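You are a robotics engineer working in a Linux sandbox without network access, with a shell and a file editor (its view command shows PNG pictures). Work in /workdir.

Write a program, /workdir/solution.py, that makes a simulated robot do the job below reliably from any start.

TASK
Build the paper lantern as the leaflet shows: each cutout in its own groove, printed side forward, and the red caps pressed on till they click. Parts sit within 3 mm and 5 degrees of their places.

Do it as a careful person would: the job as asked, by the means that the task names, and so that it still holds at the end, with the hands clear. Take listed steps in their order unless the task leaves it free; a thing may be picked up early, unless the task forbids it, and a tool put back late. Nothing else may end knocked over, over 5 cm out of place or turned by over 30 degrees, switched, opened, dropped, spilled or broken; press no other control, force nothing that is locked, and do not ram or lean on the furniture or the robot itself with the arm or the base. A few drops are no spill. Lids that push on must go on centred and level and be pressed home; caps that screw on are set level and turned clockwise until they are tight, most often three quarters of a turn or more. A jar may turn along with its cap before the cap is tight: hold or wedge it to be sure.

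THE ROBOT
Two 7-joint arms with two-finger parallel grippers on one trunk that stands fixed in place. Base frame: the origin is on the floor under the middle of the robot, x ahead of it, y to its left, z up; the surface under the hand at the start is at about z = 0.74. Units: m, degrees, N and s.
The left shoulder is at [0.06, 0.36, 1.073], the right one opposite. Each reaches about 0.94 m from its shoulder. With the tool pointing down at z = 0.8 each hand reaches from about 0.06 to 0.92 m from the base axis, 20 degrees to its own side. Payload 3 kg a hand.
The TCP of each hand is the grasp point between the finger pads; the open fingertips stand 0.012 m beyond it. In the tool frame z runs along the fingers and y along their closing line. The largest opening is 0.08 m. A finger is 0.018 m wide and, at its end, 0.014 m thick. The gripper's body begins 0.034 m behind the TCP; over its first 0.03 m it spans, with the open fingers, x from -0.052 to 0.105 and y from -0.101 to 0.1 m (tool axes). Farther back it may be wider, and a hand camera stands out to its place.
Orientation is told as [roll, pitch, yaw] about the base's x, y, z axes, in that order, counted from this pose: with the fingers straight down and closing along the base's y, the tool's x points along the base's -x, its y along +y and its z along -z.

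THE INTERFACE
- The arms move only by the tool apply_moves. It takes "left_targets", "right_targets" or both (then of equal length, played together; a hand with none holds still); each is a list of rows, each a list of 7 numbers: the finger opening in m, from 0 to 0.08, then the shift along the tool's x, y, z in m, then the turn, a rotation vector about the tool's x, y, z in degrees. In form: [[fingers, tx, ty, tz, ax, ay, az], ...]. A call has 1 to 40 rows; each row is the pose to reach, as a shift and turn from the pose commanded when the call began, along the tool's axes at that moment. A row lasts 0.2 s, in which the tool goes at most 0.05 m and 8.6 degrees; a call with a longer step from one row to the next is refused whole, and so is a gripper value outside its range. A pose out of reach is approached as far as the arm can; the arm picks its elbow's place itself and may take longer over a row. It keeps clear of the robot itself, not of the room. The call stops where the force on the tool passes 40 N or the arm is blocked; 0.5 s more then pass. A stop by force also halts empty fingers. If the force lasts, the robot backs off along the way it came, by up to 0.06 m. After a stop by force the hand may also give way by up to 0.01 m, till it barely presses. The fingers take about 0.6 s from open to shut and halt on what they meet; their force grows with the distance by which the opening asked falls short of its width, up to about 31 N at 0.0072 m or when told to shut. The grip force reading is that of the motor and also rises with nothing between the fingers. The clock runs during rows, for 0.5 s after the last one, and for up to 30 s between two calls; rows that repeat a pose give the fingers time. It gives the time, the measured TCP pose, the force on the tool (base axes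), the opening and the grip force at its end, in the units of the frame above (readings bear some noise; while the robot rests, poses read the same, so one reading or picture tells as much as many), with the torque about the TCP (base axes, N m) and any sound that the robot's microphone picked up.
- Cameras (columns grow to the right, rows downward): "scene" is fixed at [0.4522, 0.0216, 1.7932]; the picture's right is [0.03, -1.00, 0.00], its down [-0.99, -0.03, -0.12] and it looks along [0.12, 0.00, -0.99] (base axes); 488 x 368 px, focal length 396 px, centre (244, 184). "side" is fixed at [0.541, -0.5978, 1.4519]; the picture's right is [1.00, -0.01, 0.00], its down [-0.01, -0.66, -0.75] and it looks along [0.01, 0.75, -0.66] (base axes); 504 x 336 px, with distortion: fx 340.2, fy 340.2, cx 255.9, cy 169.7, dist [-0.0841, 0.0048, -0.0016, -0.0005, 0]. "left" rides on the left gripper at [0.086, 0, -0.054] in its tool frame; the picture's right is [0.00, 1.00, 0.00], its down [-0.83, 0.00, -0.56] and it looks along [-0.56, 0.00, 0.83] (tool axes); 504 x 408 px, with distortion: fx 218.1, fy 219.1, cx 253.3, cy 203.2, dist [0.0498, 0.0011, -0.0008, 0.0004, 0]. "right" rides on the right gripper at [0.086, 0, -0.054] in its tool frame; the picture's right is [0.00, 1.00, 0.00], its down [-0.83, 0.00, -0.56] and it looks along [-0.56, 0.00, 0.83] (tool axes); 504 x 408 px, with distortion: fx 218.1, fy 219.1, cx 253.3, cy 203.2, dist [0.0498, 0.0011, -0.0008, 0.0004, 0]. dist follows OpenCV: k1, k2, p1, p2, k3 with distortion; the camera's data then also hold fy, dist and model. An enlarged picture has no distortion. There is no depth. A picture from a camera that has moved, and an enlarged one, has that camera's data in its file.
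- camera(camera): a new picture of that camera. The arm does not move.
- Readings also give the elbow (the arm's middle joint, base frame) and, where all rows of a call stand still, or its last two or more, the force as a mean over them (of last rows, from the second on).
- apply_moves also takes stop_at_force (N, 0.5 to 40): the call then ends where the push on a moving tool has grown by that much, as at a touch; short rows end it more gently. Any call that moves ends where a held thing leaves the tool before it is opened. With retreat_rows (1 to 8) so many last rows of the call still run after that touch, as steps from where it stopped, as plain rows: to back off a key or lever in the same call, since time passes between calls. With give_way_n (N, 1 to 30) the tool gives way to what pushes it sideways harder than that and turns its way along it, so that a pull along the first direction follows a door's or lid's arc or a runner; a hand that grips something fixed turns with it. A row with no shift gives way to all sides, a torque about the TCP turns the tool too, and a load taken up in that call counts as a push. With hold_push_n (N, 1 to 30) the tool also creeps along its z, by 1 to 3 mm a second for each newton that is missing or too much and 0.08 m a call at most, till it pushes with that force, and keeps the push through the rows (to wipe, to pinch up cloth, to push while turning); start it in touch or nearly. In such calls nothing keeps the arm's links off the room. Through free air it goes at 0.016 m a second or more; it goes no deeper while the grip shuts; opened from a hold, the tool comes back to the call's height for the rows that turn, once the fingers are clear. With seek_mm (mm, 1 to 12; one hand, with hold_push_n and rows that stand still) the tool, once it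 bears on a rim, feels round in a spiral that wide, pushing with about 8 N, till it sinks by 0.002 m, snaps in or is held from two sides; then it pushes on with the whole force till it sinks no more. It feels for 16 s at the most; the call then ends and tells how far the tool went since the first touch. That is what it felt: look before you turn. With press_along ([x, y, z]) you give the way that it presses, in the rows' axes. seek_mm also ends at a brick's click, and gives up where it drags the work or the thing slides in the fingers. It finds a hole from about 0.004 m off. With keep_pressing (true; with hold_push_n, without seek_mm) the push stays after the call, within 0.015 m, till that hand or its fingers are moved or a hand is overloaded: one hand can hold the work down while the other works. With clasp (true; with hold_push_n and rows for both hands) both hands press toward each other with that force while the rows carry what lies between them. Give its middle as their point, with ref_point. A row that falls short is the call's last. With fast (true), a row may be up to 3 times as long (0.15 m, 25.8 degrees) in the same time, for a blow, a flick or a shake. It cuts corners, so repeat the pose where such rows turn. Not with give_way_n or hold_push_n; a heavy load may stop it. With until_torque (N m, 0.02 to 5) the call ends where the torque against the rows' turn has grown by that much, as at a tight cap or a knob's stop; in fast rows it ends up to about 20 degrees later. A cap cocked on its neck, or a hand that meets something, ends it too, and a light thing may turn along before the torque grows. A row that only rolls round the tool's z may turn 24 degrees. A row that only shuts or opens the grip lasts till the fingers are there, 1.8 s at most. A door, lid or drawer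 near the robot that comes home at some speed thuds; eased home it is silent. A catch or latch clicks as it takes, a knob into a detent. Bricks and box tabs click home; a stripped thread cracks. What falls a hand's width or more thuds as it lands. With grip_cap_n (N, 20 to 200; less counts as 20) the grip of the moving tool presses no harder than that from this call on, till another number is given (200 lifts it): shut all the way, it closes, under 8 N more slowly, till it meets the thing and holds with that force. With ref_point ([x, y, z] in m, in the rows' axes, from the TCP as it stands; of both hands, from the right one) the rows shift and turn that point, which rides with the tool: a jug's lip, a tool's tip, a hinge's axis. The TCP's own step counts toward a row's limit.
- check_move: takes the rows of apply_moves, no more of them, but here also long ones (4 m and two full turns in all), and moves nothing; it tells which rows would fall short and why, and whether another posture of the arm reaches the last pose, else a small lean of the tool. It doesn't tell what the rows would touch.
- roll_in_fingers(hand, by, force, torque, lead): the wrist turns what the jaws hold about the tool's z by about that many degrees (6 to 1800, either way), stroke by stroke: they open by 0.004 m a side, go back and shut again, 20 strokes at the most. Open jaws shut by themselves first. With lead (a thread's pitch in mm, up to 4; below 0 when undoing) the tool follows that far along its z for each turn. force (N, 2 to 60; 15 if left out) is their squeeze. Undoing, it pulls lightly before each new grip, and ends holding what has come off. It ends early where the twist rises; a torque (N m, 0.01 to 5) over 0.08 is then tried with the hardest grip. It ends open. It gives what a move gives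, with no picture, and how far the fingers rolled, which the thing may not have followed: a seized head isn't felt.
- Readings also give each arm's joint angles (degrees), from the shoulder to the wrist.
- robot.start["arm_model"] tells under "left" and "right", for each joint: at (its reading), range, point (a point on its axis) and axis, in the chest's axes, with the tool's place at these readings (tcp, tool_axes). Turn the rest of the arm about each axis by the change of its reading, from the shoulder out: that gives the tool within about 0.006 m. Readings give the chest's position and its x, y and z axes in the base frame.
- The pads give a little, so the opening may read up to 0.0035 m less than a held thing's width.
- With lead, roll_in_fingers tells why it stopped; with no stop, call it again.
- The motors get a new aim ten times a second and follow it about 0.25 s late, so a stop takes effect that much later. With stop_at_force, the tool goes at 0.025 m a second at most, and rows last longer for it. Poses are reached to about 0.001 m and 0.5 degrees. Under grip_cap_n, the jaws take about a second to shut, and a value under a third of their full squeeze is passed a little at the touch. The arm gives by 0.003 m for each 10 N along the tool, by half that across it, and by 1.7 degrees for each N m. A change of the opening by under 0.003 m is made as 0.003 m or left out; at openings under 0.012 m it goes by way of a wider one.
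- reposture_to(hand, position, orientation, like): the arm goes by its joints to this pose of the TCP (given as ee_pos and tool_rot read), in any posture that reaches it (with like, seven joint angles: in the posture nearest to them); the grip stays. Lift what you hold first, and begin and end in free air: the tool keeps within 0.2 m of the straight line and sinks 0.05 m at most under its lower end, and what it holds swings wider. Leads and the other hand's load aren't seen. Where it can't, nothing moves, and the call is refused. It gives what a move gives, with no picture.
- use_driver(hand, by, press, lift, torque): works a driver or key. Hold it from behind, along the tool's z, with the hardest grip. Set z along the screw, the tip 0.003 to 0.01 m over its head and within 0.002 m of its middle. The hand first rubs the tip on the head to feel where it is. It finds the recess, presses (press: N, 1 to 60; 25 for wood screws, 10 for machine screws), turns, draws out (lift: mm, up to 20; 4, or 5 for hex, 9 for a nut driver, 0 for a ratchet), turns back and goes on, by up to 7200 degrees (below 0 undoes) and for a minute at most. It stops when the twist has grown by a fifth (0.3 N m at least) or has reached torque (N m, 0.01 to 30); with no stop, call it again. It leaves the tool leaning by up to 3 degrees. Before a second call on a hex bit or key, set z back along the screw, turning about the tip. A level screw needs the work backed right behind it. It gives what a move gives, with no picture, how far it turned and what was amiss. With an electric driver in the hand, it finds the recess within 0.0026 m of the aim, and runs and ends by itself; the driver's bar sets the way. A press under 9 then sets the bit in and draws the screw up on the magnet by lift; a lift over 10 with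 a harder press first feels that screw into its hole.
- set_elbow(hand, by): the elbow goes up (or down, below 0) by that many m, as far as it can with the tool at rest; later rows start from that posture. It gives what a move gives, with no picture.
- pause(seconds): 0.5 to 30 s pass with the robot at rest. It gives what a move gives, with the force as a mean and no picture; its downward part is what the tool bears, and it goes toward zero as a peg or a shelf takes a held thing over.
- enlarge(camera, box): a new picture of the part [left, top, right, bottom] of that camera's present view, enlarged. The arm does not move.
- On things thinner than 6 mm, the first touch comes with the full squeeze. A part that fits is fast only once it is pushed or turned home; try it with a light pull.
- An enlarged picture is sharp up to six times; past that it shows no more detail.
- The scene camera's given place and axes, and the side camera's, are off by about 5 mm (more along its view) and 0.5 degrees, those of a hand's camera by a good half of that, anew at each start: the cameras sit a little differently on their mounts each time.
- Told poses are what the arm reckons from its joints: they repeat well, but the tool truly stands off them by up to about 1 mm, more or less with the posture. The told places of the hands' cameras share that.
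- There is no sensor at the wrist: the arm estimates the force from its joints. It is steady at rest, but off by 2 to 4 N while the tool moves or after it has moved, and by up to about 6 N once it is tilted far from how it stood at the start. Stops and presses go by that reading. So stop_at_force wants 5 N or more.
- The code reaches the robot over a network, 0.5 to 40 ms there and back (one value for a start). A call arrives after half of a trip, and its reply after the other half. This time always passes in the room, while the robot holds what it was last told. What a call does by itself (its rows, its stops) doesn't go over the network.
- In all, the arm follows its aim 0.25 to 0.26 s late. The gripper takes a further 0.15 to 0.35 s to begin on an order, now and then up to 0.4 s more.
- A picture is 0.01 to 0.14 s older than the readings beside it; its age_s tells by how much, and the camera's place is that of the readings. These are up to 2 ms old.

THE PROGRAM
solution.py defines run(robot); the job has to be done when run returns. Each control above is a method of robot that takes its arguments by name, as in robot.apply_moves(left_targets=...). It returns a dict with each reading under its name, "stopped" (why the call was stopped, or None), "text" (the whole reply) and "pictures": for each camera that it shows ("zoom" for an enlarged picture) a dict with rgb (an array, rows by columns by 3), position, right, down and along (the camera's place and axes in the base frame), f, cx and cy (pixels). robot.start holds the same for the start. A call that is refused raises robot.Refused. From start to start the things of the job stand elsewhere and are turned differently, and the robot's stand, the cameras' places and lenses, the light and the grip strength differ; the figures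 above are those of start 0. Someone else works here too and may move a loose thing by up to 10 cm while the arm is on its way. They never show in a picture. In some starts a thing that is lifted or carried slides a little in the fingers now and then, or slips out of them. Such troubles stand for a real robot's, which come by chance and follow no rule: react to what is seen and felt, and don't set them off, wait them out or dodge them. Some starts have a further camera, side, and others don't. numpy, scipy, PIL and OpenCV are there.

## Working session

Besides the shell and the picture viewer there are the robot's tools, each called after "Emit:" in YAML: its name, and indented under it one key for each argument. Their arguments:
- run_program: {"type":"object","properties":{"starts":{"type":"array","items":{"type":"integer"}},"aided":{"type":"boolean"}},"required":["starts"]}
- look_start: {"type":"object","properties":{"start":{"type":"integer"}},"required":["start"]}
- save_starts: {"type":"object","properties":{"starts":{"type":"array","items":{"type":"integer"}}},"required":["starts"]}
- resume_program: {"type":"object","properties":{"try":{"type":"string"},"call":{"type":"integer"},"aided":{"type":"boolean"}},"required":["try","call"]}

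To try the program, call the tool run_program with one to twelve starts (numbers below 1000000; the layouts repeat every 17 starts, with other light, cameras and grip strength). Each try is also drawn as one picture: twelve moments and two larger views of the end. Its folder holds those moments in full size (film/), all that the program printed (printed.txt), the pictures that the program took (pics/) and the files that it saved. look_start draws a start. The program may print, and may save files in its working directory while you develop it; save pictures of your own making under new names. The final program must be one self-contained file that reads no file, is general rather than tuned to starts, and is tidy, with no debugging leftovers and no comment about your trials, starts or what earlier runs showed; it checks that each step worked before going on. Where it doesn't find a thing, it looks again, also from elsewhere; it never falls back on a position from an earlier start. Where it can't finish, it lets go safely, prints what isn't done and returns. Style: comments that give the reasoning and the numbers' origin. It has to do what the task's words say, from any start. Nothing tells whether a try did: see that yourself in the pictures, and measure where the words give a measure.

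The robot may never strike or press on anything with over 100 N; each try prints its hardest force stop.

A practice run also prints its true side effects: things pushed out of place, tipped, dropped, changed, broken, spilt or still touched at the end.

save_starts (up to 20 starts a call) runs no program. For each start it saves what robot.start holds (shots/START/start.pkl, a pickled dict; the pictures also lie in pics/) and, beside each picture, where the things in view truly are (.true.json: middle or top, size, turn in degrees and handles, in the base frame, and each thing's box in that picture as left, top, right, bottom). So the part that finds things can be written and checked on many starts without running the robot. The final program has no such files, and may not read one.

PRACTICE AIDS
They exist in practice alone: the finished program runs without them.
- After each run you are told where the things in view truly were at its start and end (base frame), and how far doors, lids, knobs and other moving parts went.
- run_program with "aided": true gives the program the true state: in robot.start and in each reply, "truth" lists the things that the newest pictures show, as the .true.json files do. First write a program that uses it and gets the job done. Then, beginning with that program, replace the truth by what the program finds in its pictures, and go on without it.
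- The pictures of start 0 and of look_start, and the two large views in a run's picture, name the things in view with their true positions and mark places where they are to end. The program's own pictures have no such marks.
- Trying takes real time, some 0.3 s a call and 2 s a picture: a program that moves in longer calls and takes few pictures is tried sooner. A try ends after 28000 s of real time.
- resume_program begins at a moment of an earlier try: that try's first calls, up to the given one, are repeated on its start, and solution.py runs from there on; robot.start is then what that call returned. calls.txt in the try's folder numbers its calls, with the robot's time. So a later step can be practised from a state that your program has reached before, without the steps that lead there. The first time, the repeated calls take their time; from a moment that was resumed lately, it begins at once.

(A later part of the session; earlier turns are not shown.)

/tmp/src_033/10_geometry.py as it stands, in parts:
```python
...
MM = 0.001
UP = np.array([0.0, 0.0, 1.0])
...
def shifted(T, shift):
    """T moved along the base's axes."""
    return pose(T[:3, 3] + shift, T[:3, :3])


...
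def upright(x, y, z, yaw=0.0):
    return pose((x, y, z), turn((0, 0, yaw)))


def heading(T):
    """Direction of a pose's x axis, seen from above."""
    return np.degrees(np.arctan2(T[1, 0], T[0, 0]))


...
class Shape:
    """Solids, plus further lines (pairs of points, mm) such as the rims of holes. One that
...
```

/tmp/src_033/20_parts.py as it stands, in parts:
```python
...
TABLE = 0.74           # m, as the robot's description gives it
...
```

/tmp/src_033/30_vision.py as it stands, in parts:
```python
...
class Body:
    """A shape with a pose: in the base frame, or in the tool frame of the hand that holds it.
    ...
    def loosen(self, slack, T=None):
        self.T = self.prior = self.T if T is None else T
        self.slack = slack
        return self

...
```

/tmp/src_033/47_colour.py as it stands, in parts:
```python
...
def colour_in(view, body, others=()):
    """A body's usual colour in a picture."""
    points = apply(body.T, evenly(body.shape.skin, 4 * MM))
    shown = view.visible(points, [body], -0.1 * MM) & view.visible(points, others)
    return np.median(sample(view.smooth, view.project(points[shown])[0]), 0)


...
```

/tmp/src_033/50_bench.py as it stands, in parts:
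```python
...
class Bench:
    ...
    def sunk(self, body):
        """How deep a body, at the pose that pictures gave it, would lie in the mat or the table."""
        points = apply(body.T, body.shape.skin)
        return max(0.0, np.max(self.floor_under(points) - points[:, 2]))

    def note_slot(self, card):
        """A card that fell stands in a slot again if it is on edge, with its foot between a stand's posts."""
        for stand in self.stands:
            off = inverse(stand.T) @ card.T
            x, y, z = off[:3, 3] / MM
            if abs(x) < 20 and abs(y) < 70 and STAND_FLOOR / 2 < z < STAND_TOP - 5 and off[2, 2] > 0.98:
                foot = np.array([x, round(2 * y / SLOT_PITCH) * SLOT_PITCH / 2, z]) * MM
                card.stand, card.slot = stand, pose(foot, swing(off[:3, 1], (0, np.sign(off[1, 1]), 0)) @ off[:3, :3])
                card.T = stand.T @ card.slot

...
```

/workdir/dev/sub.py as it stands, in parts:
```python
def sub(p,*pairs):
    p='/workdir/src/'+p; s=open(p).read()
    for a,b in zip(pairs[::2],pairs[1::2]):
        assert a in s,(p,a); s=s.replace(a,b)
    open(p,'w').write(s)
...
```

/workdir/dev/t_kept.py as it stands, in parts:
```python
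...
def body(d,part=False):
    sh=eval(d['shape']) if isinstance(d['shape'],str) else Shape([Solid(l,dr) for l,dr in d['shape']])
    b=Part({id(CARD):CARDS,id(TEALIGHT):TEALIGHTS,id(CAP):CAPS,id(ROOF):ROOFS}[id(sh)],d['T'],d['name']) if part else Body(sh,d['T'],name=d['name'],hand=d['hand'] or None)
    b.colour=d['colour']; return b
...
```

```bash
cd /workdir; cat src/55_finder.py src/58_planner.py
```

```text
# ----------------------------------------------------------------------------------------------
# Finding the things
# ----------------------------------------------------------------------------------------------

# Shares of red and green in each card's colour.
CARD_COLOURS = {"diffuser": (0.36, 0.34), "star": (0.52, 0.39), "mountain": (0.19, 0.34), "forest": (0.14, 0.46),
                "village": (0.69, 0.19), "fir": (0.24, 0.48), "gate": (0.50, 0.34)}
# Camera places (hand, x, y) that cover the arms' reach; the later ones look behind tall things.
STATIONS = (("right", 0.58, -0.33), ("left", 0.58, 0.36), ("right", 0.55, -0.05), ("left", 0.62, 0.10),
            ("right", 0.66, -0.45), ("left", 0.66, 0.45), ("right", 0.40, -0.20), ("left", 0.40, 0.25))


class Finder:
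    def __init__(self, bench):
        self.bench = bench

    def overviews(self):
        """Views from high above: from three stations first, then from one more each time."""
        views = []
        for side, x, y in STATIONS:
            hand = getattr(self.bench, side)
            self.bench.travel(hand, eye_pose(np.array([x, y, TABLE + 0.45]), 0, 17))
            views.append(hand.look())
            if len(views) >= 3:
                yield views

    def survey(self):
        """Find all that isn't known, looking from further stations while something is missing."""
        bench = self.bench
        for views in self.overviews():
            if not bench.frame:
                self.find_frame(PlanView(views))
                if not bench.frame:
                    continue
                self.calibrate()
            plan = PlanView(views)
            if not bench.mat:
                self.find_mat(plan)
            self.find_stands(plan)
            self.find_loose(plan)
            if not self.missing():
                return
        raise Trouble("not found: " + ", ".join(self.missing()))

    def missing(self):
        names = [b.name for b in self.bench.parts] + [b.name for b in (self.bench.frame, self.bench.mat) if b]
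        wanted = ("frame", "mat", "roof", "tealight", "tealight", "cap", "cap", *CARD_ORDER)
        return list((collections.Counter(wanted) - collections.Counter(names)).elements())

    def frame_in(self, view, T):
        """The frame as one picture has it, near this pose. The camera may be 10 mm off where it is told to sit."""
        frame = Body(FRAME, T, name="frame")
        snap([view], frame, grid_moves(spread(16, 2), spread(16, 2), spread(8, 4), about_z=spread(3, 3)), 1.2)
        snap([view], frame, grid_moves(spread(3, 1), spread(3, 1), spread(4, 2), about_z=spread(2, 1)), 0.5)
        frame.outlines = fit([view], [frame.loosen((6, 6, 5, 1, 1, 3))], reaches=(2.5, 1.5, 0.8, 0.4))
        return frame

    def find_frame(self, plan):
        for T in plan.search(FRAME, ON_MAT, range(0, 360, 4), 3):
            view = self.bench.look_at(Body(FRAME, T, name="frame"), distance=0.32)
            frame = self.frame_in(view, T)
            if frame.support > 0.65:
                self.bench.frame, frame.colour = frame, colour_in(view, frame)
                return

    def calibrate(self):
        """Find how the cameras truly sit on the hands: so that the frame stands in one place
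        from whichever side it is seen, and the fingers where they are."""
        bench, frame = self.bench, self.bench.frame
        marks = Body(finger_marks(WIDE_OPEN / 2 / MM), np.eye(4), hand=True)
        seen_at = {}
        for hand in sorted(bench.hands, key=lambda h: gap(h.T, frame.T)[0]):
            own = Body(FRAME, upright(*frame.T[:2, 3], ON_MAT, heading(frame.T)), (9, 9, 2, 0.4, 0.4, 3))
            toward = frame.T[:3, 3] - hand.shoulder
            yaws = np.degrees(np.arctan2(toward[1], toward[0])) + np.array([0, -80, 80])
            views = [bench.look_at(frame, 25, yaw + spread(10, 10), [hand], 0.30) for yaw in yaws]
            fingers = hand.look(apply(hand.T, marks.shape.bounds))
            fingers.blockers = []
            free = [hand.mount] + [v.carrier.loosen(POSTURE) for v in views]
            for _ in range(3):    # a picture that misled in one round is set right by the better camera of the next
                outlines = [self.frame_in(view, own.T).outlines[0] for view in views]
                for outline in outlines:
                    outline.body = own
                for reach in (30, 15, 8, 4, 2):
                    solve(outlines, [own, *free], reach * MM)
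                fit([*views, fingers], [own, marks], reaches=(3, 2, 1, 0.5), also_free=free)
                if own.support > 0.85 and marks.support > 0.6:
                    break
            seen_at[hand] = own.T
        # Each arm stands off its told poses by its own millimetre or so. Let them meet in the middle.
        middle = np.mean([T[:3, 3] for T in seen_at.values()], 0)
        for hand, T in seen_at.items():
            hand.base = pose(middle - T[:3, 3])
            frame.loosen(FLAT, hand.base @ T)

    def find_mat(self, plan):
        bench = self.bench
        mat = Body(MAT, plan.search(MAT, TABLE, np.arange(0, 180, 1.5), 1)[0], (8, 8, 1, 0.1, 0.1, 2), name="mat")
        fit(plan.views, [mat], bench.bodies(), (6, 3, 2))
        if mat.support > 0.5:
            # The leaflet stands 25 mm behind the mat and leans back by 20 degrees. Keep out of all that strip.
            away = upright(*mat.T[:3, 3], heading(mat.T) + 180 * (mat.T[0, 1] < 0))
            steps = [box(-500, 500, 180 + 0.36 * z, 400, 0, z + 10, False) for z in range(0, 260, 10)]
            # The table ends at a wall, 225 mm beyond the mat's left end. 35 mm are left for the hand to turn in.
            wall = box(-700, -580, -700, 400, 0, 1000, False)
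            bench.mat, bench.keep_out = mat, Body(Shape([*steps, wall]), away)
            bench.keep_out.colour = (170, 162, 150)    # white paper, as the hands' cameras show it

    def find_stands(self, plan):
        bench = self.bench
        if len(bench.stands) == 2:
            return
        loaded = {n: joined([(STANDS[n], np.eye(4))] + [(CARD, T) for T in slot_places(n)]) for n in STANDS}
        tried = [s.T for s in bench.stands]
        for T in plan.search(loaded[3], ON_MAT, range(0, 180, 3), 40):
            if len(bench.stands) == 2 or len(tried) == 5:
                break
            if any(gap(T, other)[0] < 0.12 for other in tried) or not self.is_free(T):
                continue
            tried.append(T)
            T = T @ upright(0, 0, 0, 180 * (T[0, 1] < 0))    # its y away from the robot
            view = bench.look_at(Body(loaded[4], T, name="stand"), 38, [heading(T) + 90])
            for count in (4, 3):    # three slots would fit a part of four
                if self.read_stand(view, Body(loaded[count], T), count):
                    break
        if len(bench.stands) == 2:
            cards = [p for p in bench.parts if p.kind is CARDS]
            distances = np.linalg.norm([[shares(c.colour) - CARD_COLOURS[n] for n in CARD_ORDER] for c in cards], axis=2)
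            for i, j in zip(*linear_sum_assignment(distances ** 2)):
                cards[i].name = CARD_ORDER[j]

    def read_stand(self, view, whole, count):
        """Fit a stand and its cards, and note each card's colour and printed side."""
        bench = self.bench
        for _ in range(2):
            snap([view], whole, grid_moves(spread(8, 2), spread(64, 2), about_z=spread(1.5, 1.5)), 1.2, bench.bodies())
        stand = Body(STANDS[count], whole.T, FLAT, name="stand")
        cards = [Part(CARDS, whole.T @ T, "card") for T in slot_places(count)]
        for card in cards:
            snap([view], card, grid_moves(about_x=spread(4, 0.4)), 0.5, [stand, *cards])
            card.loosen((3, 1.5, 1, 3, 0.3, 1)).stand = stand
        fit([view], [stand, *cards], bench.bodies(), (3, 2, 1, 0.5))
        if min(b.support for b in [stand, *cards]) < 0.7:
            return False
        x, z = np.meshgrid(np.arange(-70, 70, 0.3), np.arange(CARD_HEIGHT - 7.5, CARD_HEIGHT - 1.5, 0.3))
        for card in cards:
            bar = sample(view.smooth, view.project(apply(card.T, np.dstack([x, 0 * x - 1, z]) * MM))[0])
            card.colour, light = np.median(bar, (0, 1)), bar.mean(2)
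            # The print's snow stands out of the top bar by 14 % or more, the grain of a blank face by 3 %.
            card.blank = np.percentile(light - ndimage.median_filter(light, 15), 99.5) < 0.06 * light.mean()
        # The diffuser is blank on both sides. It counts as facing like the others.
        for card in cards:
            if np.linalg.norm(shares(card.colour) - CARD_COLOURS["diffuser"]) < 0.07:
                card.blank = np.mean([other.blank for other in cards if other is not card]) > 0.5
        for card, slot in zip(cards, slot_places(count)):
            card.slot = slot @ upright(0, 0, 0, 180 * card.blank)
            card.loosen(CARDS.slack, stand.T @ card.slot)
        stand.colour = colour_in(view, stand, cards)
        bench.stands.append(stand)
        bench.parts += cards
        return True

    def search(self, part, likely):
        """Find a part that was dropped or moved, however it lies: near its last place, then further off.
        Till then it keeps its last pose, so that the hands stay as high as it can stand."""
        bench, others = self.bench, self.bench.bodies(part)
        spot = np.r_[part.middle[:2], ON_MAT + 0.05]
        place = Body(Shape([box(-120, 120, -120, 120, -50, 30)]), pose(spot), name=part.name)
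        far = 0.3 if part.kind in (CARDS, ROOFS) else 0.7    # round things roll
        rounds = ((views, far) for views in itertools.islice(self.overviews(), 0, None, 2))
        for views, reach in itertools.chain([(bench.look_around(part, place, 0.38), 0.17)], rounds):
            for T in hunt(views, part, others, spot, reach, likely) if views else ():
                twin = Body(part.shape, T, name=part.name)
                points = apply(T, part.shape.skin)
                afloat = np.min(points[:, 2] - bench.room(part, bench.keep_out).heights(points)) > 0.04
                if afloat or twin.middle[0] < 0.2 or twin.middle[2] < TABLE - 0.01:
                    continue
                close = bench.look_around(part, twin, 0.3)
                if close and self.pin_down(close, part, twin, others, likely):
                    part.loosen(part.kind.slack, shifted(twin.T, UP * min(bench.sunk(twin), 2 * MM))).stand = None
                    if part.kind is CARDS:
                        bench.note_slot(part)
                    return
        raise DeadEnd(f"the {part.name} can't be found")

    def pin_down(self, views, part, twin, others, likely=()):
        """Bring the twin to the part's pose in close views, by its colour and then by its edges. Where some
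        of it lies in shadow, its colour leads further astray. False if it isn't there."""
        twin.T, fits = hunt(views, part, others, twin.middle, 0.06, [twin.T, *likely])[0], []
        for _ in range(2):    # the second time from the best of the first
            for T in part.look_alikes(twin.T):
                for slack, reaches in ((4, (4, 2, 1, 0.6)), (15, (12, 8, 8, 4, 4, 2, 1, 0.6))):
                    fits.append(Body(part.shape, T, (slack,) * 3 + (3 * slack,) * 3, name=part.name))
                    fit(views, fits[-1:], [b for b in others if b.shape is not CARD], reaches)
            # A cap turned over shows much the same outline, but would have to lie 6 mm deep in the floor.
            best = max(fits, key=lambda b: b.seen * (b.support - 0.55 - 0.04 * max(0, self.bench.sunk(b) / MM - 2)))
            twin.T = part.like_last(best.T)
            if part.kind is not ROOFS and not 0.45 < best.support < 0.75:
                break
        return best.support > 0.6 and best.seen >= 40

    def follow(self, body):
        """Find the frame or a stand, with what sits in it, near where it was."""
        bench, was = self.bench, body.T
        whole = joined([(b.shape, inverse(was) @ b.T) for b in [body, *bench.riders(body)]])
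        for views in self.overviews():
            places = PlanView(views).search(whole, ON_MAT, heading(was) + spread(60, 3), 30)
            for T in [T for T in places if gap(T, was)[0] < 0.16][:3]:
                bench.put(body, T)
                view = bench.look_at(Body(whole, T, name=body.name), 30, distance=0.32, through=body)
                twin = Body(whole, T)
                moves = grid_moves(spread(14, 2), spread(14, 2), about_z=spread(3, 1.5))
                snap([view], twin, moves, 1.2, bench.bodies(body, *bench.riders(body)))
                bench.put(body, twin.T)
                if bench.refit([view], body, 3, FLAT):
                    return
            bench.put(body, was)
        raise DeadEnd(f"the {body.name} can't be found")

    def is_free(self, T):
        """Whether no known thing, bar the mat, stands at this place."""
        return self.bench.room().margin(np.array([[*T[:2, 3], ON_MAT + 3 * MM]]), False) > 0

    def red_spots(self, plan):
        """Places of red spots of a cap's size, the reddest first."""
        spots = []
        for view in plan.views:
            image, covered = plan.redrawn(view, ON_MAT + 8 * MM)
            r, g, b = np.moveaxis(image, -1, 0)
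            redness = (r - 2 * g + b) / (r + 10) * (r > b) * covered    # 0.7 for a cap, about 0 for wood
            count, _, stats, centres = cv2.connectedComponentsWithStats((redness > 0.3).astype(np.uint8))
            for area, centre in zip(stats[1:, cv2.CC_STAT_AREA] * (plan.CELL / MM) ** 2, centres[1:, ::-1]):
                top = np.r_[plan.CORNER + centre * plan.CELL, ON_MAT + 8 * MM]
                if 60 < area < 700 and view.visible(top[None], self.bench.bodies(self.bench.mat))[0]:
                    spots.append((abs(area - 330), upright(*top)))
        return [T for _, T in sorted(spots, key=lambda spot: spot[0])]

    def find_loose(self, plan):
        """The roof, tealights and caps. Each candidate has to bear a close look."""
        bench = self.bench
        for kind, name in ((ROOFS, "roof"), (TEALIGHTS, "tealight"), (CAPS, "cap")):
            if name not in self.missing():
                continue
            if kind is CAPS:
                places = self.red_spots(plan)
            elif kind is ROOFS:
                places = plan.search(ROOF, ON_MAT - 3 * MM, range(0, 180, 4), 12)
            else:
                places = plan.search(Shape(lines=circle(0, 0, 20, 18.5)), ON_MAT - 3 * MM, [0], 12)
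            tried = []
            for T in places:
                if name not in self.missing() or len(tried) == 4:
                    break
                if self.is_free(T) and all(gap(T, other)[0] > 0.015 for other in tried):
                    tried.append(T)
                    part = Part(kind, upright(*T[:2, 3], bench.floor_under(T[:3, 3]), heading(T)), name)
                    if self.examine(part):
                        bench.parts.append(part)

    def examine(self, part):
        """Look closely at a loose part from two sides. It may lie aslant on the mat's edge."""
        bench = self.bench
        slack = {ROOFS: (4, 4, 4, 4, 4, 2), TEALIGHTS: (4, 4, 4, 15, 15, 0.01), CAPS: (4, 4, 4, 3, 3, 0.01)}[part.kind]
        first = bench.look_at(part, 20, distance=0.24)
        if part.kind is not CAPS:
            tilts = spread(4, 2) if part.kind is ROOFS else spread(24, 8)
            moves = grid_moves(spread(10, 2), spread(10, 2), spread(4, 4), about_x=tilts, about_y=tilts)
            snap([first], part, moves, 1.5, bench.bodies())
        if not bench.refit([first], part, 10, slack):
            return False
        yaw = heading(first.carrier.T @ pose(rotation=FINGERS_DOWN))
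        second = bench.look_at(part, 25, [yaw + a for a in (-120, -90, -60, 60, 90, 120)], distance=0.24)
        fit([first, second], [part.loosen(slack)], bench.bodies(), (5, 4))
        found = bench.refit([first, second], part, 0, slack)
        part.loosen(part.kind.slack).colour = colour_in(first, part)
        return found


# ----------------------------------------------------------------------------------------------
# Choosing the hand and the grip
# ----------------------------------------------------------------------------------------------

# grasp: the tool's pose in the part's axes; width: mm between the pads; odd: the part has to be taken anew.
Plan = collections.namedtuple("Plan", "part hand grasp width odd")
CROWDING = {0: np.inf, 2: 8.0, 4: 4.0, 8: 1.0, 14: 0.0}    # cost of each margin (mm)
APPROACH = (0, 0.02, 0.04)    # the hand comes along its fingers; 40 mm back, they are clear of the part
MEETING = np.array([0.45, 0.0, 1.1])    # where the hands meet: midway between the arms, well above all


def opening_for(part, width):
    """How far the fingers open (m) to take a part where it is so wide (mm). A card's window leaves less room."""
    return (width + (part.kind.room if width == part.kind.width else 12)) * MM


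def letting_go(kind, held):
    """How far above its seat a part is let go. The fingers don't fit between the cards, so a
    card slides the last bit of its groove, from where the fingertips are 1.5 mm above them."""
    if kind is not CARDS:
        return 0.0
    tips = apply(inverse(held), np.array([[-9, 0, FINGERTIP], [9, 0, FINGERTIP]]) * MM)
    return (CARD_HEIGHT + 1.5) * MM - tips[:, 2].min()


def cheapest(hand, options, room, backs=(0,), limit=np.inf, sequel=None):
    """Of (cost, tool's pose, opening, choice), the best (cost, choice) under the limit, with strain and crowding
    added, and what `sequel(choice, limit)` says the next step would cost."""
    least, best = limit, None
    for cost, T, opening, choice in sorted(options, key=lambda option: option[0]):
        if cost >= least:
            break
        cost += hand.strain(T)
        if cost < least:
            cost += max(CROWDING[room.clearance(hand, backed(T, back), opening)] for back in backs)
        if cost < least and sequel:
            cost += sequel(choice, least - cost)
        if cost < least:
            least, best = cost, choice
    return (np.inf, None) if best is None else (least, best)


class Planner:
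    def __init__(self, bench):
        self.bench = bench

    def best_seat(self, hand, kind, held, seats, room, limit=np.inf):
        options = []
        for seat in seats:
            T = self.bench.frame.T @ seat @ inverse(held)
            cost = hand.strain(shifted(T, UP * (kind.entry + 14) * MM))
            options.append((cost, shifted(T, UP * letting_go(kind, held)), (kind.width + 9) * MM, seat))
        return cheapest(hand, options, room, limit=limit)

    def plan(self, parts, seats):
        """The easiest way to take one of these parts: such that it can go straight to one of these seats, else at all."""
        plan = self.direct(parts, seats) or self.odd(parts, seats)
        if not plan:
            raise DeadEnd(f"neither hand can get hold of the {parts[0].name}", parts[0])
        return plan

    def direct(self, parts, seats):
        least, best = np.inf, None
        for part in parts:
            kind, room, opening = part.kind, self.bench.room(part), opening_for(part, part.kind.width)
            for (grip, cost), hand in itertools.product(sorted(kind.grips, key=lambda g: g[1]), self.bench.hands):
                cost += gap(hand.T, part.T)[0]
                options = [(c, part.T @ turned @ grip, opening, turned @ grip) for turned, c in kind.turns]
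                taking, grasp = cheapest(hand, options, room, APPROACH, least - cost)
                if grasp is not None:
                    setting, seat = self.best_seat(hand, kind, inverse(grip), seats, room, least - cost - taking)
                    if seat is not None:
                        least, best = cost + taking + setting, Plan(part, hand, grasp, kind.width, False)
        return best

    def odd(self, parts, seats):
        least, best = np.inf, None
        for part, hand in itertools.product(parts, self.bench.hands):
            # The fingers point down or level, and steeply if they can.
            options = [(cost + 3 * (1 + T[2, 2]), T, opening_for(part, width), Plan(part, hand, G, width, True))
                       for G, cost, width in part.odd_grips() if (T := part.T @ G)[2, 2] < 0.1]
            final = part.needs_hand_over(UP @ part.T[:3, :3]) and self.final_grips(self.bench.other(hand), part.kind, seats)
            sequel = final and (lambda plan, limit: self.meeting(hand, inverse(plan.grasp), final, 15, limit)[0])
            cost, plan = cheapest(hand, options, self.bench.room(part), APPROACH, least, sequel)
            if plan:
                least, best = cost, plan
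        return best

    def final_grips(self, hand, kind, seats):
        """(Cost, grip) of the grips with which a hand can set a part in, best first."""
        room = self.bench.room()
        grips = [(cost + self.best_seat(hand, kind, inverse(G), seats, room)[0], G) for G, cost in kind.grips]
        return sorted(grips, key=lambda grip: grip[0])

    def meeting(self, giver, held, grips, margin, limit=np.inf):
        """How the other hand can take a part out of this one with one of these grips, keeping so many mm off:
        the cost, the giver's pose and the grip."""
        taker, best = self.bench.other(giver), (limit, None, None)
        for cost, grip in grips:
            beside = held @ grip    # the taker in the giver's axes
            if cost >= best[0] or not 50 < angle_between(beside[:3, 2], UP) < 170:
                continue
            skin = apply(beside, hand_skin(11)[::4])
            apart = min(gripper_shape(16).outside(skin).min(), HAND_REST.outside(skin).min()) / MM
            if apart < margin:
                continue
            # The two tools make a V, each coming from its own side. It may lean toward the robot and be turned.
            middle, across = unit(UP + beside[:3, 2]), unit(UP - beside[:3, 2])
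            axes = np.column_stack([middle, across, np.cross(middle, across)])
            for lean, spin in itertools.product((0, 30, 60), (0, -25, 25, -50, 50)):
                R = turn((0, 90 - lean, 0)) @ turn((spin + 90 + 90 * giver.sign, 0, 0)) @ axes.T
                T = pose(MEETING - R @ beside[:3, 3] / 2, R)
                total = cost + 0.2 * max(0, 30 - apart) + (lean + abs(spin)) / 40
                for hand, V in [(giver, T), (taker, T @ beside), *((taker, V) for V in viewpoints(T, held, grip))]:
                    total += hand.strain(V) / 2 if total < best[0] else 0
                if total < best[0]:
                    best = (total, T, grip)
        return best

    def standing_place(self, hand):
        """The tool's pose that sets its part down on a free spot, as nearly upright as the hand can. None if there is none."""
        bench, part, room = self.bench, hand.held, self.bench.room()
        radius = np.linalg.norm(part.shape.bounds[0, :2]) + 0.04    # room for open fingers all round
        disc = np.array([(x, y, 0) for x in spread(1, 0.1) for y in spread(1, 0.1) if np.hypot(x, y) <= 1]) * radius
        # On the mat or just in front of it: other people's things stand further out.
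        mat = apply(bench.mat.T, MAT.bounds)
        spots = [np.array([x, y, 0]) for x in np.arange(mat[:, 0].min() - 0.1, 0.72, 0.02)
                 for y in np.arange(mat[:, 1].min() + 0.04, mat[:, 1].max() - 0.04, 0.02)]
        spots = [p + UP * room.heights(p[None]) for p in spots if np.ptp(room.heights(p + disc)) == 0]
        spots = sorted((p for p in spots if p[2] < ON_MAT + MM), key=lambda p: np.linalg.norm(p - (0.52, 0.2 * hand.sign, 0)))
        options = []
        for tilt, yaw in itertools.product(spread(60, 10), range(0, 360, 20)):
            R = turn((0, 0, yaw)) @ turn(tilt * part.T[1, :3]) @ inverse(part.T)[:3, :3]    # tilted about the closing line
            points = apply(pose(rotation=R) @ part.T, part.shape.skin)
            options += [(0.3 * abs(tilt) + i / 5, T := pose(spot - (*points.mean(0)[:2], points[:, 2].min()), R),
                         opening_for(part, part.kind.width), T) for i, spot in enumerate(spots[:30:3])]
        return cheapest(hand, options, room, APPROACH)[1]

    def way_out(self, hand):
        """The direction in which to draw a card that lay anyhow: it may be wedged, or hooked on a pin."""
        room, normal = self.bench.room(), (hand.T @ hand.held.T)[:3, 1]
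        points = apply(hand.T, np.vstack([apply(hand.held.T, hand.held.patches()[0]), hand_skin(1)[::8]]))
        ways = [UP, unit(UP - 0.95 * normal * normal[2]), unit(UP + normal * np.sign(normal[2]))]
        return min(ways, key=lambda way: sum(np.sum((p := points + d * way)[:, 2] < room.heights(p) - 2 * MM)
                                             for d in np.arange(0.005, 0.06, 0.005)))


def viewpoints(T, held, grip):
    """From where the taker looks at what the giver (at T) holds: aslant from the side away from it, then straight."""
    grasp = T @ held @ grip
    away = np.sign(grasp[:3, 1] @ T[:3, 2]) or 1
    return [backed(grasp @ pose(rotation=turn((35 * away, 0, 0))), 0.17), backed(grasp, 0.1)]
```

```bash
cd /workdir; cat src/60_builder.py
```

```text
# ----------------------------------------------------------------------------------------------
# Building
# ----------------------------------------------------------------------------------------------

ALIGNED = 0.6    # degrees. Any turn of the tool misses by about 0.3, so a smaller error is only made up for by a shift


def in_frame(x, y, z, yaws):
    return [upright(x * MM, y * MM, z * MM, yaw) for yaw in yaws]


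def between_pads(part, held):
    """The pads turn a part square to them and bring it to the middle."""
    axis = held[:3, 1] if part.kind is CARDS else held[:3, 2]
    squared = (0, np.sign(axis[1]), 0) if part.kind is CARDS else axis * (1, 0, 1)
    held = pose(rotation=swing(axis, unit(squared))) @ held
    return shifted(held, (0, -held[1, 3], 0))


class Builder:
    def __init__(self, robot):
        self.bench = Bench(robot)
        self.finder, self.planner = Finder(self.bench), Planner(self.bench)

    # -- Taking a part

    def take(self, plan):
        bench, part, hand = self.bench, plan.part, plan.hand
        corners = apply(part.T, part.shape.bounds)
        astray = part.kind is CARDS and not part.stand    # edge-on it would tell less than the search has
        bench.rise(hand)
        hand.opening = opening_for(part, plan.width)
        bench.travel(hand, shifted(backed(part.T @ plan.grasp, APPROACH[-1]), UP * 0.05))
        views = [] if astray else [hand.look(corners)]
        for body in filter(None, (part.stand, part)):
            if views and not bench.refit(views, body, 6):
                raise Trouble(f"the {body.name} isn't where it was", body)
        if not hand.move(backed(part.T @ plan.grasp, APPROACH[-1]), rest=2, stop_at_force=TOUCH):
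            raise Trouble(f"something is in the way above the {part.name}", part)
        if views:
            views.append(hand.look(corners))
            if not (bench.refit(views[-1:], part, enough=0.55) and bench.refit(views, part)):
                raise Trouble(f"the {part.name} isn't where it was", part.stand or part)
        self.close_on(plan)
        part.rested_at = hand.T @ part.T
        if astray:
            hand.move(shifted(hand.T, 0.06 * self.planner.way_out(hand)), step=0.005, give_way_n=TOUCH)
        bench.rise(hand)

    def close_on(self, plan):
        """Go the last bit along the fingers and shut them on the part."""
        part, hand, grasp = plan.part, plan.hand, plan.part.T @ plan.grasp
        hand.move(backed(grasp, 0.025))
        if plan.width != part.kind.width:
            # Across a bar: till it lies on the middle of the pads, or the fingertips touch what it lies on.
            # They mustn't bear on that while they shut, for they would jam.
            if not hand.move(backed(grasp, -7 * MM), step=0.002, stop_at_force=5):
                hand.move(backed(hand.T, 0.4 * MM), rest=1)
            arrived = (inverse(grasp) @ hand.T)[2, 3] > -3 * MM
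        else:
            # The force reading of a tilted tool may drift enough for a stop: what counts is how far it got.
            hand.move(grasp, rest=2, stop_at_force=TOUCH)
            arrived = gap(hand.T, grasp)[0] < 1.5 * MM
        if arrived:
            hand.set_opening(0.0)
        # The pads give by up to 3.5 mm. On nothing they read 0.2 to 0.9 mm.
        if not arrived or not plan.width - 4 < hand.width / MM < plan.width + 2.5:
            hand.set_opening(opening_for(part, plan.width))
            hand.move(backed(grasp, APPROACH[-1]), step=0.01)
            raise Trouble(f"the fingers {'missed' if arrived else 'met something at'} the {part.name}", part)
        held = inverse(hand.reading()) @ part.T
        part.loosen(part.kind.slack, between_pads(part, held) if plan.width == part.kind.width else held)
        part.hand, part.stand, part.seat, part.shown, part.odd_grip = hand, None, None, False, plan.odd
        hand.held, hand.held_width = part, hand.width

    # -- Taking it anew, if it can't be set in as it is held

    def set_down(self, hand, T=None):
        """Set the held part down with the tool at this pose, else where it was taken from."""
        part = hand.held
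        T = part.rested_at @ inverse(part.T) if T is None else T
        self.bench.travel(hand, T)
        hand.move(shifted(T, UP * 0.02), stop_at_force=TOUCH)
        hand.move(shifted(T, UP * -3 * MM), step=0.005, stop_at_force=TOUCH)
        hand.forget_load()
        hand.set_opening(hand.held_width + 13 * MM)
        hand.move(backed(hand.T, APPROACH[-1]), step=0.01)
        return part

    def hand_over(self, giver, seats):
        """Pass the held part to the other hand, which takes it as it is to be set in."""
        bench, part, taker = self.bench, giver.held, self.bench.other(giver)
        for _ in range(3):
            _, T, grip = self.planner.meeting(giver, part.T, self.planner.final_grips(taker, part.kind, seats), 8)
            if T is None:
                raise DeadEnd(f"the {taker.side} hand can't take the {part.name} over")
            bench.travel(giver, T)
            expected, bounds = giver.T @ part.T, part.shape.bounds
            corners, views = apply(expected, 1.4 * bounds - 0.4 * bounds.mean(0)), []
            taker.opening = WIDE_OPEN
            for viewpoint in viewpoints(giver.T, part.T, grip):
                bench.travel(taker, viewpoint, alone=False)
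                views.append(taker.look(corners))
            views.append(giver.look(corners))
            views[-1].blockers = []
            twin = Body(part.shape, expected, name=part.name)
            part.T = expected
            seen = self.finder.pin_down(views, part, twin, giver.bodies() + bench.bodies())
            part.T = inverse(giver.reading()) @ (twin.T if seen else expected)
            distance, angle = gap(twin.T @ grip, expected @ grip)
            if seen and distance < 0.025 and angle < 15:
                break
            self.step_back(taker)
        else:
            raise Trouble(f"the {part.name} can't be made out in the fingers")
        taker.opening = opening_for(part, part.kind.width)
        held, part.T = part.T, twin.T
        try:
            taker.move(backed(twin.T @ grip, APPROACH[-1]), rest=2)
            self.close_on(Plan(part, taker, grip, part.kind.width, False))
        except Trouble as trouble:
            part.T = held
            self.step_back(taker)
            raise Trouble(str(trouble))
        giver.held = None
        giver.set_opening(giver.held_width + 12 * MM)
        self.step_back(giver)
        return taker

    def step_back(self, hand):
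        """Out from the meeting of the hands, and so far to the side that it can swing freely."""
        clear = backed(hand.T, 0.07)
        hand.move(clear, shifted(clear, (0, 0.12 * hand.sign, 0)), step=0.02)
        self.bench.park(hand)

    # -- Watching the part in the fingers. It can only slide between the pads: along x, along z and about y

    def measure_load(self, hand, view):
        """Measure the held part, starting from its pose at the grasp (`prior`). The depth of a small thing shows
        poorly, so the simplest account that fits is taken: it has stayed, slid straight down, or turned as well."""
        part = hand.held
        view.blockers.remove(part)
        twin = Body(joined([(part.shape, part.prior)]), np.eye(4), hand=hand, name=part.name)
        snap([view], twin, grid_moves(z=np.arange(-3, 18, 0.3)), 0.4)
        slid = abs(twin.T[2, 3]) > 1.2 * MM
        twin.loosen((0.7, 0.4, 0.4, 0.5, 1, 0.5), twin.T if slid else np.eye(4))
        fit([view], [twin], reaches=(1.2, 0.8, 0.4))
        if twin.support < 0.75:
            slides = grid_moves(spread(6, 1.5), z=spread(12, 1.5), about_y=spread(24, 2))
            # With only its end left between the pads, it can rock and spin too.
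            rocks = grid_moves(z=spread(6, 1.5), about_x=spread(8, 1), about_z=spread(6, 1.5))
            fine = grid_moves(spread(1, 0.5), z=spread(1.5, 0.5), about_y=spread(3, 1))
            for moves, blur in ((slides, 0.9), (rocks, 0.9), (slides, 0.9), (fine, 0.3)):
                snap([view], twin, moves, blur)
            fit([view], [twin.loosen((2, 0.7, 2, 2, 4, 2))], reaches=(4, 2.5, 1.5, 1, 0.6, 0.4))
        if twin.support < 0.6:
            part.odd_grip = True
            raise Trouble(f"the {part.name} can't be made out in the fingers")
        part.T = twin.T @ part.prior

    def card_in_place(self, hand, view):
        """The hand's camera sees its card edge-on: all that tells is where the near end's two corners are."""
        card = hand.held
        view.blockers.remove(card)
        x = np.sign((inverse(card.T) @ MOUNT)[0, 3]) * CARD_HALF
        lines = [((x, y - 0.2, z), (x, y + 0.2, z)) for y in (-0.4, 0, 0.4) for z in (0, CARD_HEIGHT)]
        corners = Body(Shape(lines=lines), card.prior, (0.6, 0.01, 0.6, 0.01, 0.2, 0.01), hand, "corners")
        # Black out all of another hue than the card's end, so that edges behind it don't pass for its corners.
        own = sample(view.smooth, view.project(apply(view.place(corners), [(x * MM, 0, CARD_HEIGHT / 2 * MM)]))[0])
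        unlike = np.linalg.norm((tint(view.smooth) - tint(own))[..., :2], axis=2, keepdims=True)
        view.smooth *= np.clip(2 - unlike / 3, 0, 1)
        fit([view], [corners], reaches=(1.5, 0.8))
        card.T = corners.T
        return corners.support > 0.8

    def show_card(self, hand):
        """Hold the card before the other hand's camera, which sees its face and so how it has slid."""
        bench, card = self.bench, hand.held
        other = bench.other(hand)
        other.opening = WIDE_OPEN
        bench.travel(hand, pose((0.42, 0.06 * hand.sign, 1.08), FINGERS_DOWN))
        bench.travel(other, eye_pose(np.array([0.42, 0.30 * other.sign, 1.17]), -90 * other.sign, -20), alone=False)
        twin = Body(joined([(CARD, card.T)]), hand.reading(), name=card.name)
        view = other.look(apply(twin.T, twin.shape.bounds), margin=25)
        holder = hand.bodies()
        for reach, step, blur in ((16, 2, 1.5), (2, 0.5, 0.5)):
            snap([view], twin, grid_moves(spread(reach / 2, step), z=spread(reach, step),
                                          about_y=spread(1.25 * reach, step)), blur, holder)
        fit([view], [twin.loosen((3, 0.7, 3, 0.2, 2, 0.2))], holder, (2, 1, 0.6))
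        if twin.support < 0.6:
            raise Trouble(f"the {card.name} can't be made out in the fingers")
        # One arm's told pose may be 2 mm off in the other's camera, so the card is measured from the finger on it.
        tool = Body(finger_back(other.sign), hand.reading(), (2, 0.01, 2, 0.01, 0.01, 0.01), name="finger")
        fit([view], [tool], reaches=(2, 1.2, 0.6))
        card.loosen(card.slack, between_pads(card, inverse(tool.T) @ twin.T @ card.T))

    # -- Setting it in

    def sight(self, hand, seat, reach=0.0):
        """Measure the frame and the held part in the same pictures, so that the camera's errors cancel."""
        bench, part, frame = self.bench, hand.held, self.bench.frame
        load = apply(hand.T @ part.T, part.shape.bounds)
        views = [hand.look(np.vstack([load, apply(frame.T, FRAME.bounds)]))]
        if part.kind is CARDS:
            end = np.sign((inverse(part.T) @ MOUNT)[0, 3])
            near = np.array([[end * CARD_HALF, 0, 0], [end * CARD_HALF, 0, CARD_HEIGHT]]) * MM
            views.append(hand.look(apply(hand.T @ part.T, near), 25))
        else:
            views.append(hand.look(np.vstack([load, apply(frame.T @ seat, part.shape.bounds)]), 25))
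        self.locate_frame(views, reach)
        if part.kind is not CARDS:
            self.measure_load(hand, views[-1])
        elif not self.card_in_place(hand, views[-1]) and not part.shown:
            before = part.prior
            self.show_card(hand)
            # If it hasn't slid, its corners just don't show against what lies behind them.
            distance, angle = gap(before, part.prior)
            if distance < 1.2 * MM and angle < 0.6:
                part.loosen(part.slack, before).shown = True
            return False
        return True

    def locate_frame(self, views, reach):
        bench = self.bench
        if not bench.refit(views, bench.frame, reach, FLAT, 0.55):
            raise Trouble("the frame isn't where it was", bench.frame)

    def above(self, hand, seat, height, aside=0.0):
        """The tool's pose that holds its part so many mm over the seat, and aside along the cards."""
        place, held = self.bench.frame.T @ pose((aside * MM, 0, height * MM)) @ seat, hand.held.T
        if gap(hand.T @ held, place)[1] > ALIGNED:
            return place @ inverse(held)
        return shifted(hand.T, place[:3, 3] - (hand.T @ held)[:3, 3])

    def aim(self, hand, seats):
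        """Bring the held part to 6 mm over the place where it enters the frame, and say which seat that is."""
        bench, part = self.bench, hand.held
        seat, far, height = None, True, part.kind.entry + 6
        for _ in range(10):
            if far:
                seat = self.planner.best_seat(hand, part.kind, part.T, seats, bench.room())[1]
                if seat is None:
                    part.odd_grip = True
                    raise Trouble(f"the {hand.side} hand can't bring the {part.name} to its place")
                bench.travel(hand, self.above(hand, seat, height))
            elif not hand.move(self.above(hand, seat, height), rest=2, stop_at_force=TOUCH):
                raise Trouble(f"something is in the way above the {part.name}'s place")
            far = not self.sight(hand, seat, 6 * far)
            distance, angle = gap(hand.T, self.above(hand, seat, height))
            if not far and distance < 1.5 * MM and angle < ALIGNED:
                return seat
        raise Trouble(f"the {part.name} can't be lined up")

    def set_in(self, hand, seats, aside):
        """Lower the held part onto its seat and let go."""
        bench, part, kind = self.bench, hand.held, hand.held.kind
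        seat = self.aim(hand, seats)
        end = letting_go(kind, part.T) / MM
        hand.move(self.above(hand, seat, kind.entry + 5, aside), rest=1)
        # All but the cards go on till they touch down. A cap rubs on its pin, so it may push harder.
        hand.clicks = 0
        hand.move(self.above(hand, seat, end - 3 * (kind is not CARDS), aside), step=0.005,
                  stop_at_force=2 * TOUCH if kind is CAPS else TOUCH)
        short = (inverse(bench.frame.T @ seat) @ hand.reading() @ part.T)[2, 3] / MM - end
        if short > (5 if kind is CAPS else 2.5):
            part.shown = False    # the knock may have turned it in the fingers
            hand.move(shifted(hand.T, UP * (kind.entry + 6 - end - short) * MM), step=0.01)
            raise Trouble(f"the {part.name} caught {short:.0f} mm short of its seat")
        if kind is CAPS and not hand.clicks:
            hand.move(hand.T, rest=8, hold_push_n=25)
        hand.forget_load()
        part.seat, part.T, part.clicked = seat, bench.frame.T @ seat, hand.clicks > 0
        hand.set_opening(max(kind.width + 9, 14) * MM)
        return part

    # -- Checking, and pressing home what isn't

    def seated(self, part):
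        """Look whether a part that was let go sits at its place: aslant across the cards, so that its height shows."""
        bench, frame = self.bench, self.bench.frame
        close = bench.look_at(part, 25, heading(frame.T) + np.array([60, 90, 120, 240, 270, 300]), distance=0.25)
        hand = next(h for h in bench.hands if h.mount is close.mount)
        self.locate_frame([close, hand.look(apply(frame.T, FRAME.bounds))], 3)
        place = frame.T @ part.seat
        part.loosen(part.kind.slack, place)
        found = bench.refit([close], part, 0, enough=0.6)
        seen, part.T = part.T, place
        return found and gap(seen, place)[0] < 3 * MM and angle_between(seen[:3, 2], place[:3, 2]) < 4

    def press(self, part, force):
        """Push on the top of a part in the frame with shut fingertips."""
        bench = self.bench
        top = bench.frame.T @ part.seat @ pose((0, 0, part.shape.bounds[:, 2].max() + FINGERTIP * MM))
        poses = [top @ tool_at(0, 0, spin, 0) for spin in range(0, 360, 30)]
        _, hand, T = min(((h.strain(T) + gap(h.T, T)[0], h, T) for h in bench.hands for T in poses), key=lambda o: o[0])
        bench.rise(hand)
        hand.opening, hand.clicks = 0.0, 0
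        bench.travel(hand, shifted(T, UP * 0.03))
        hand.move(shifted(T, UP * -2 * MM), step=0.005, stop_at_force=TOUCH)
        hand.move(hand.T, rest=10, hold_push_n=force)
        part.clicked |= hand.clicks > 0
        hand.move(shifted(hand.T, UP * 0.04))

    def confirm(self, part):
        """Make sure of a part that has been set in. If it isn't there after all, it counts as lost."""
        if part.kind is CAPS and not part.clicked:
            self.press(part, 30)
        if not self.seated(part):
            if part.kind is not TEALIGHTS:    # whose top is its flame
                self.press(part, 10)
            if not self.seated(part):
                raise Trouble(f"the {part.name} doesn't sit in its place", part)
        if part.kind is CAPS and not part.clicked:
            raise Trouble("the cap didn't click")

    # -- The leaflet's steps

    def find_again(self, body, seats):
        """Look for a thing that was dropped or moved. A part may even have fallen into its place."""
        if not isinstance(body, Part):
            return self.finder.follow(body)
        frame, body.seat = self.bench.frame, None
        self.finder.search(body, [body.rested_at, *(frame.T @ seat for seat in seats[::9])])
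        for seat in seats:
            off = inverse(frame.T @ seat) @ body.T
            if np.hypot(*off[:2, 3]) < 3 * MM and off[2, 3] < body.kind.entry / 2 * MM and np.linalg.norm(rotvec(off)) < 7:
                body.seat = seat

    def bring(self, name, seats, aside):
        """Go on with whatever it takes next to get a part of this name into one of the seats."""
        bench = self.bench
        hand = next((h for h in bench.hands if h.held), None)
        if not hand:
            plan = self.planner.plan([p for p in bench.parts if p.name == name and p.seat is None], seats)
            self.take(plan)
            hand = plan.hand
        if hand.held.odd_grip and hand.held.needs_hand_over(-hand.held.T[2, :3]):
            hand = self.hand_over(hand, seats)
        elif hand.held.odd_grip:
            part = self.set_down(hand, self.planner.standing_place(hand))
            raise Trouble(f"the {name} had to be set down to be taken anew", part)
        return self.set_in(hand, seats, aside)

    def install(self, name, seats):
        """Bring one part of this name to one of those seats that are free. After a trouble, go on from what is left."""
        taken = [p.seat for p in self.bench.parts if p.name == name and p.seat is not None]
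        seats = [s for s in seats if all(gap(s, other)[0] > 0.01 for other in taken)]
        part, lost, dead_ends = None, None, 0
        # A card has 0.9 mm to spare at each end. If it keeps catching, later attempts aim beside the middle.
        for aside in (0, 0, 0, 0, 0.7, -0.7, 0, 1.4, -1.4, 0):
            try:
                if lost:
                    self.find_again(lost, seats)
                    part, lost = lost if isinstance(lost, Part) else part, None
                if not part or part.seat is None:
                    part = self.bring(name, seats, aside)
                return self.confirm(part)
            except Trouble as trouble:
                print(f"A setback: {trouble}.")
                lost = trouble.lost or lost
                dead_ends += isinstance(trouble, DeadEnd)
                if dead_ends == 3:
                    break
        raise Trouble(f"the {name} couldn't be built in")

    def build(self):
        around = range(0, 360, 10)
        rings = [T for s in (-1, 1) for T in in_frame(s * RING_X, RING_Y, FLOOR, around)]
        pins = [T for s in (-1, 1) for T in in_frame(s * PIN_X, 0, WALL_TOP + ROOF_PLATE, around)]
        grooves = [(name, in_frame(0, (3 - i) * GROOVE_PITCH, FLOOR, [0])) for i, name in enumerate(CARD_ORDER)]
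        steps = [("tealight", rings)] * 2 + grooves + [("roof", in_frame(0, 0, WALL_TOP, (0, 180)))] + [("cap", pins)] * 2
        try:
            self.finder.survey()
            while steps:
                self.install(*steps[0])
                del steps[0]
            print("The lantern is built.")
        except Trouble as trouble:
            print(f"Stopping, since {trouble}. Not in place: {', '.join(name for name, _ in steps)}.")
        for hand in sorted(self.bench.hands, key=lambda h: not h.held):
            try:
                if hand.held:
                    self.set_down(hand)
                self.bench.park(hand)
            except Trouble as trouble:
                print(f"The {hand.side} hand isn't clear, since {trouble}.")


def run(robot):
    Builder(robot).build()
```

```bash
cd /workdir; cat > /tmp/e1.py <<'EOF'
exec(open('dev/sub.py').read())
sub('55_finder.py',
"""        if mat.support > 0.5:
            # The leaflet stands 25 mm behind the mat and leans back by 20 degrees. Keep out of all that strip.
            away = upright(*mat.T[:3, 3], heading(mat.T) + 180 * (mat.T[0, 1] < 0))
""",
"""        if mat.support > 0.5:
            mat.T = upright(*mat.T[:2, 3], TABLE, heading(mat.T) + 180 * (mat.T[0, 1] < 0))    # its y points away
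            # The leaflet stands 25 mm behind the mat and leans back by 20 degrees. Keep out of all that strip.
""",
"Body(Shape([*steps, wall]), away)", "Body(Shape([*steps, wall]), mat.T)",
"""        part.loosen(part.kind.slack).colour = colour_in(first, part)
""",
"""        part.colour = colour_in(first, part)
        part.loosen(part.kind.slack, bench.lifted(part))
""",
"part.loosen(part.kind.slack, shifted(twin.T, UP * min(bench.sunk(twin), 2 * MM))).stand = None",
"part.loosen(part.kind.slack, bench.lifted(twin)).stand = None",
)
sub('50_bench.py',
"""    def note_slot(self, card):""",
'''    def lifted(self, body):
        """Its pose, raised out of the mat or the table by up to the 2 mm that a height may be mismeasured."""
        return shifted(body.T, UP * min(self.sunk(body), 2 * MM))

    def note_slot(self, card):''')
EOF
python /tmp/e1.py; python dev/build.py dev/hook.py dev/keep.py; cat dev/hook.py | head -80; ls runs | tail -12
```

```text
2298 lines

# ---- development only: log, record and draw ----
import pickle as _pk, time as _tm, os as _os, traceback as _tb, sys as _sys
_LOG = open(_os.environ.get('HOOKLOG', 'log.txt'), 'w'); _REC = []; _VIEWS = []; _ST = {'t': 0.0, 'n': 0, 'truth': {}}
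def _log(*a): print(f"{_ST['n']:3d} {_ST['t']:5.1f}", *a, file=_LOG, flush=True)
def _v(x, n=1): return '[' + ' '.join(f'{v:.{n}f}' for v in np.ravel(x)) + ']'
def _p6(T): return _v(T[:3, 3] * 1000) + _v(rotvec(T))
class _Spy:
    def __init__(s, robot): s.r = robot; s.start = robot.start; s.Refused = robot.Refused; _REC.append(('start', None, s.pack(robot.start)))
    def pack(s, o):
        o = dict(o)
        if 'pictures' in o: o['pictures'] = {k: {**p, 'rgb': cv2.imencode('.png', np.ascontiguousarray(p['rgb']))[1]} for k, p in o['pictures'].items()}
        return o
    def __getattr__(s, name):
        def call(**kw):
            o = getattr(s.r, name)(**kw); _ST['n'] += 1; _ST['t'] = o.get('time_s', _ST['t'])
            if not _os.environ.get('HOOKLOG'): _REC.append((name, kw, s.pack(o)))
            if name not in ('enlarge', 'camera'):
                side = 'left' if 'left_targets' in kw or kw.get('hand') == 'left' else 'right'
                extra = {k: v for k, v in kw.items() if 'targets' not in k}
                words = [l for l in o['text'].splitlines() if not l.startswith(('left_', 'right_', 'chest', 'time_s')) and 'joints allow' not in l]
                rows = kw.get(side + '_targets', [[0] * 7])
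                _log('   ', name[:5], side[0], len(rows), _v(np.array(rows[-1][:4]) * 1000), extra or '', '->', _v(np.array(o[side + '_ee_pos']) * 1000), 'F', _v(o[side + '_force']), 'w %.1f g %.0f' % (o[side + '_width'] * 1000, o[side + '_grasp_force']), ' | '.join(words).split(';')[0].replace('the force on the tool changed by as much as was asked', 'touch')[:200])
            return o
        return call
_View_init = View.__init__
def _vi(self, *a, **k):
    _View_init(self, *a, **k); self.number = _ST['n']
View.__init__ = _vi
_fit = fit
def fit(views, bodies, others=(), reaches=(4, 2, 1, 0.5), also_free=()):
    before = [b.T for b in bodies]
    O = _fit(views, bodies, others, reaches, also_free)
    for b, T in zip(bodies, before):
        _log('  fit', [v.number for v in views], b.name, '%.2f/%d' % (b.support, b.seen), 'moved', _p6(inverse(T) @ b.T), 'at', _v(b.T[:3, 3] * 1000), '%.1f tilt %.1f' % (heading(b.T), angle_between(b.T[:3, 2], -UP if b.hand else UP)))
    if _os.environ.get('HOOKDRAW'):
        for v in views:
            im = getattr(v, 'drawn', {}); v.drawn = im
            for b in bodies: im[b.name] = [(o.in_picture()[0], (np.abs(o.residuals()[0]) < 2.5 * o.residuals()[1]) & (o.quality > .15)) for o in O if o.view is v and o.body is b]
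            pic = cv2.resize(np.ascontiguousarray(v.rgb), None, fx=2, fy=2, interpolation=cv2.INTER_CUBIC)
            for lst in im.values():
                for px, ok in lst:
                    for p, k in zip(px, ok): cv2.circle(pic, tuple(int(c) for c in ((p + .5) * 2 - .5) * 16), 20, (0, 255, 0) if k else (255, 0, 255), -1, cv2.LINE_AA, 4)
            cv2.imwrite('%s/%03d.jpg' % (_os.environ['HOOKDRAW'], v.number), pic[..., ::-1])
    return O
def _wrap(cls, name, show=None):
    f = getattr(cls, name)
    def g(self, *a, **k):
        if not show: _log(name, *[getattr(x, 'name', getattr(x, 'side', x if isinstance(x, str) else '')) for x in a])
        t = _tm.process_time(); r = f(self, *a, **k)
        if show: _log(name, show(self, r, *a), 'cpu %.1f' % (_tm.process_time() - t))
        return r
    setattr(cls, name, g)
_wrap(Planner, 'plan', lambda s, p, *a: f"{p.part.name} {p.hand.side} grasp {_v(p.grasp[:3, 3] * 1000)} lean {angle_between(p.grasp[:3, 2], -UP):.0f} width {p.width} odd {p.odd} tool tilt {angle_between((p.part.T @ p.grasp)[:3, 2], -UP):.0f}")
_wrap(Planner, 'way_out', lambda s, r, *a: _v(r, 2))
_wrap(Planner, 'standing_place', lambda s, r, h: r is not None and f"{_p6(r)} tool tilt {angle_between(r[:3, 2], -UP):.0f} part tilt {angle_between((r @ h.held.T)[:3, 2], UP):.0f}")
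_hunt = hunt
def hunt(views, part, *a):
    t = _tm.process_time(); r = _hunt(views, part, *a)
    _log('  hunt', [v.number for v in views], part.name, *[_v(apply(T, part.shape.bounds).mean(0) * 1000, 0) + '%.0f' % angle_between(T[:3, 2], UP) for T in r], 'cpu %.1f' % (_tm.process_time() - t))
    return r
_wrap(Finder, 'calibrate', lambda s, r: ' '.join(_p6(inverse(MOUNT) @ h.mount.T) + _v(h.base[:3, 3] * 1000) for h in s.bench.hands))
for _c, _n in ((Builder, 'take'), (Builder, 'set_in'), (Builder, 'show_card'), (Builder, 'press'), (Finder, 'survey'), (Finder, 'examine'), (Builder, 'find_again'), (Builder, 'hand_over'), (Builder, 'set_down'), (Builder, 'close_on')):
    _wrap(_c, _n)
_Trouble_init = Trouble.__init__
def _ti(self, *a):
    _log('TROUBLE', a[0]); _Trouble_init(self, *a)
Trouble.__init__ = _ti
_run = run
def run(robot):
    try:
        _run(_Spy(robot))
    except BaseException:
        _log(_tb.format_exc()); raise
    finally:
        _log('end cpu %.0f' % _tm.process_time())
        if not _os.environ.get('HOOKLOG'): _pk.dump(_REC, open('rec.pkl', 'wb'))
_play = Hand.play
def _pl(self, poses, **o):
    r = _play(self, poses, **o)
032_start105
032_start3
032_start37
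032_start38
033_start102
033_start106
033_start107
033_start108
033_start109
033_start110
033_start111
033_start38
```

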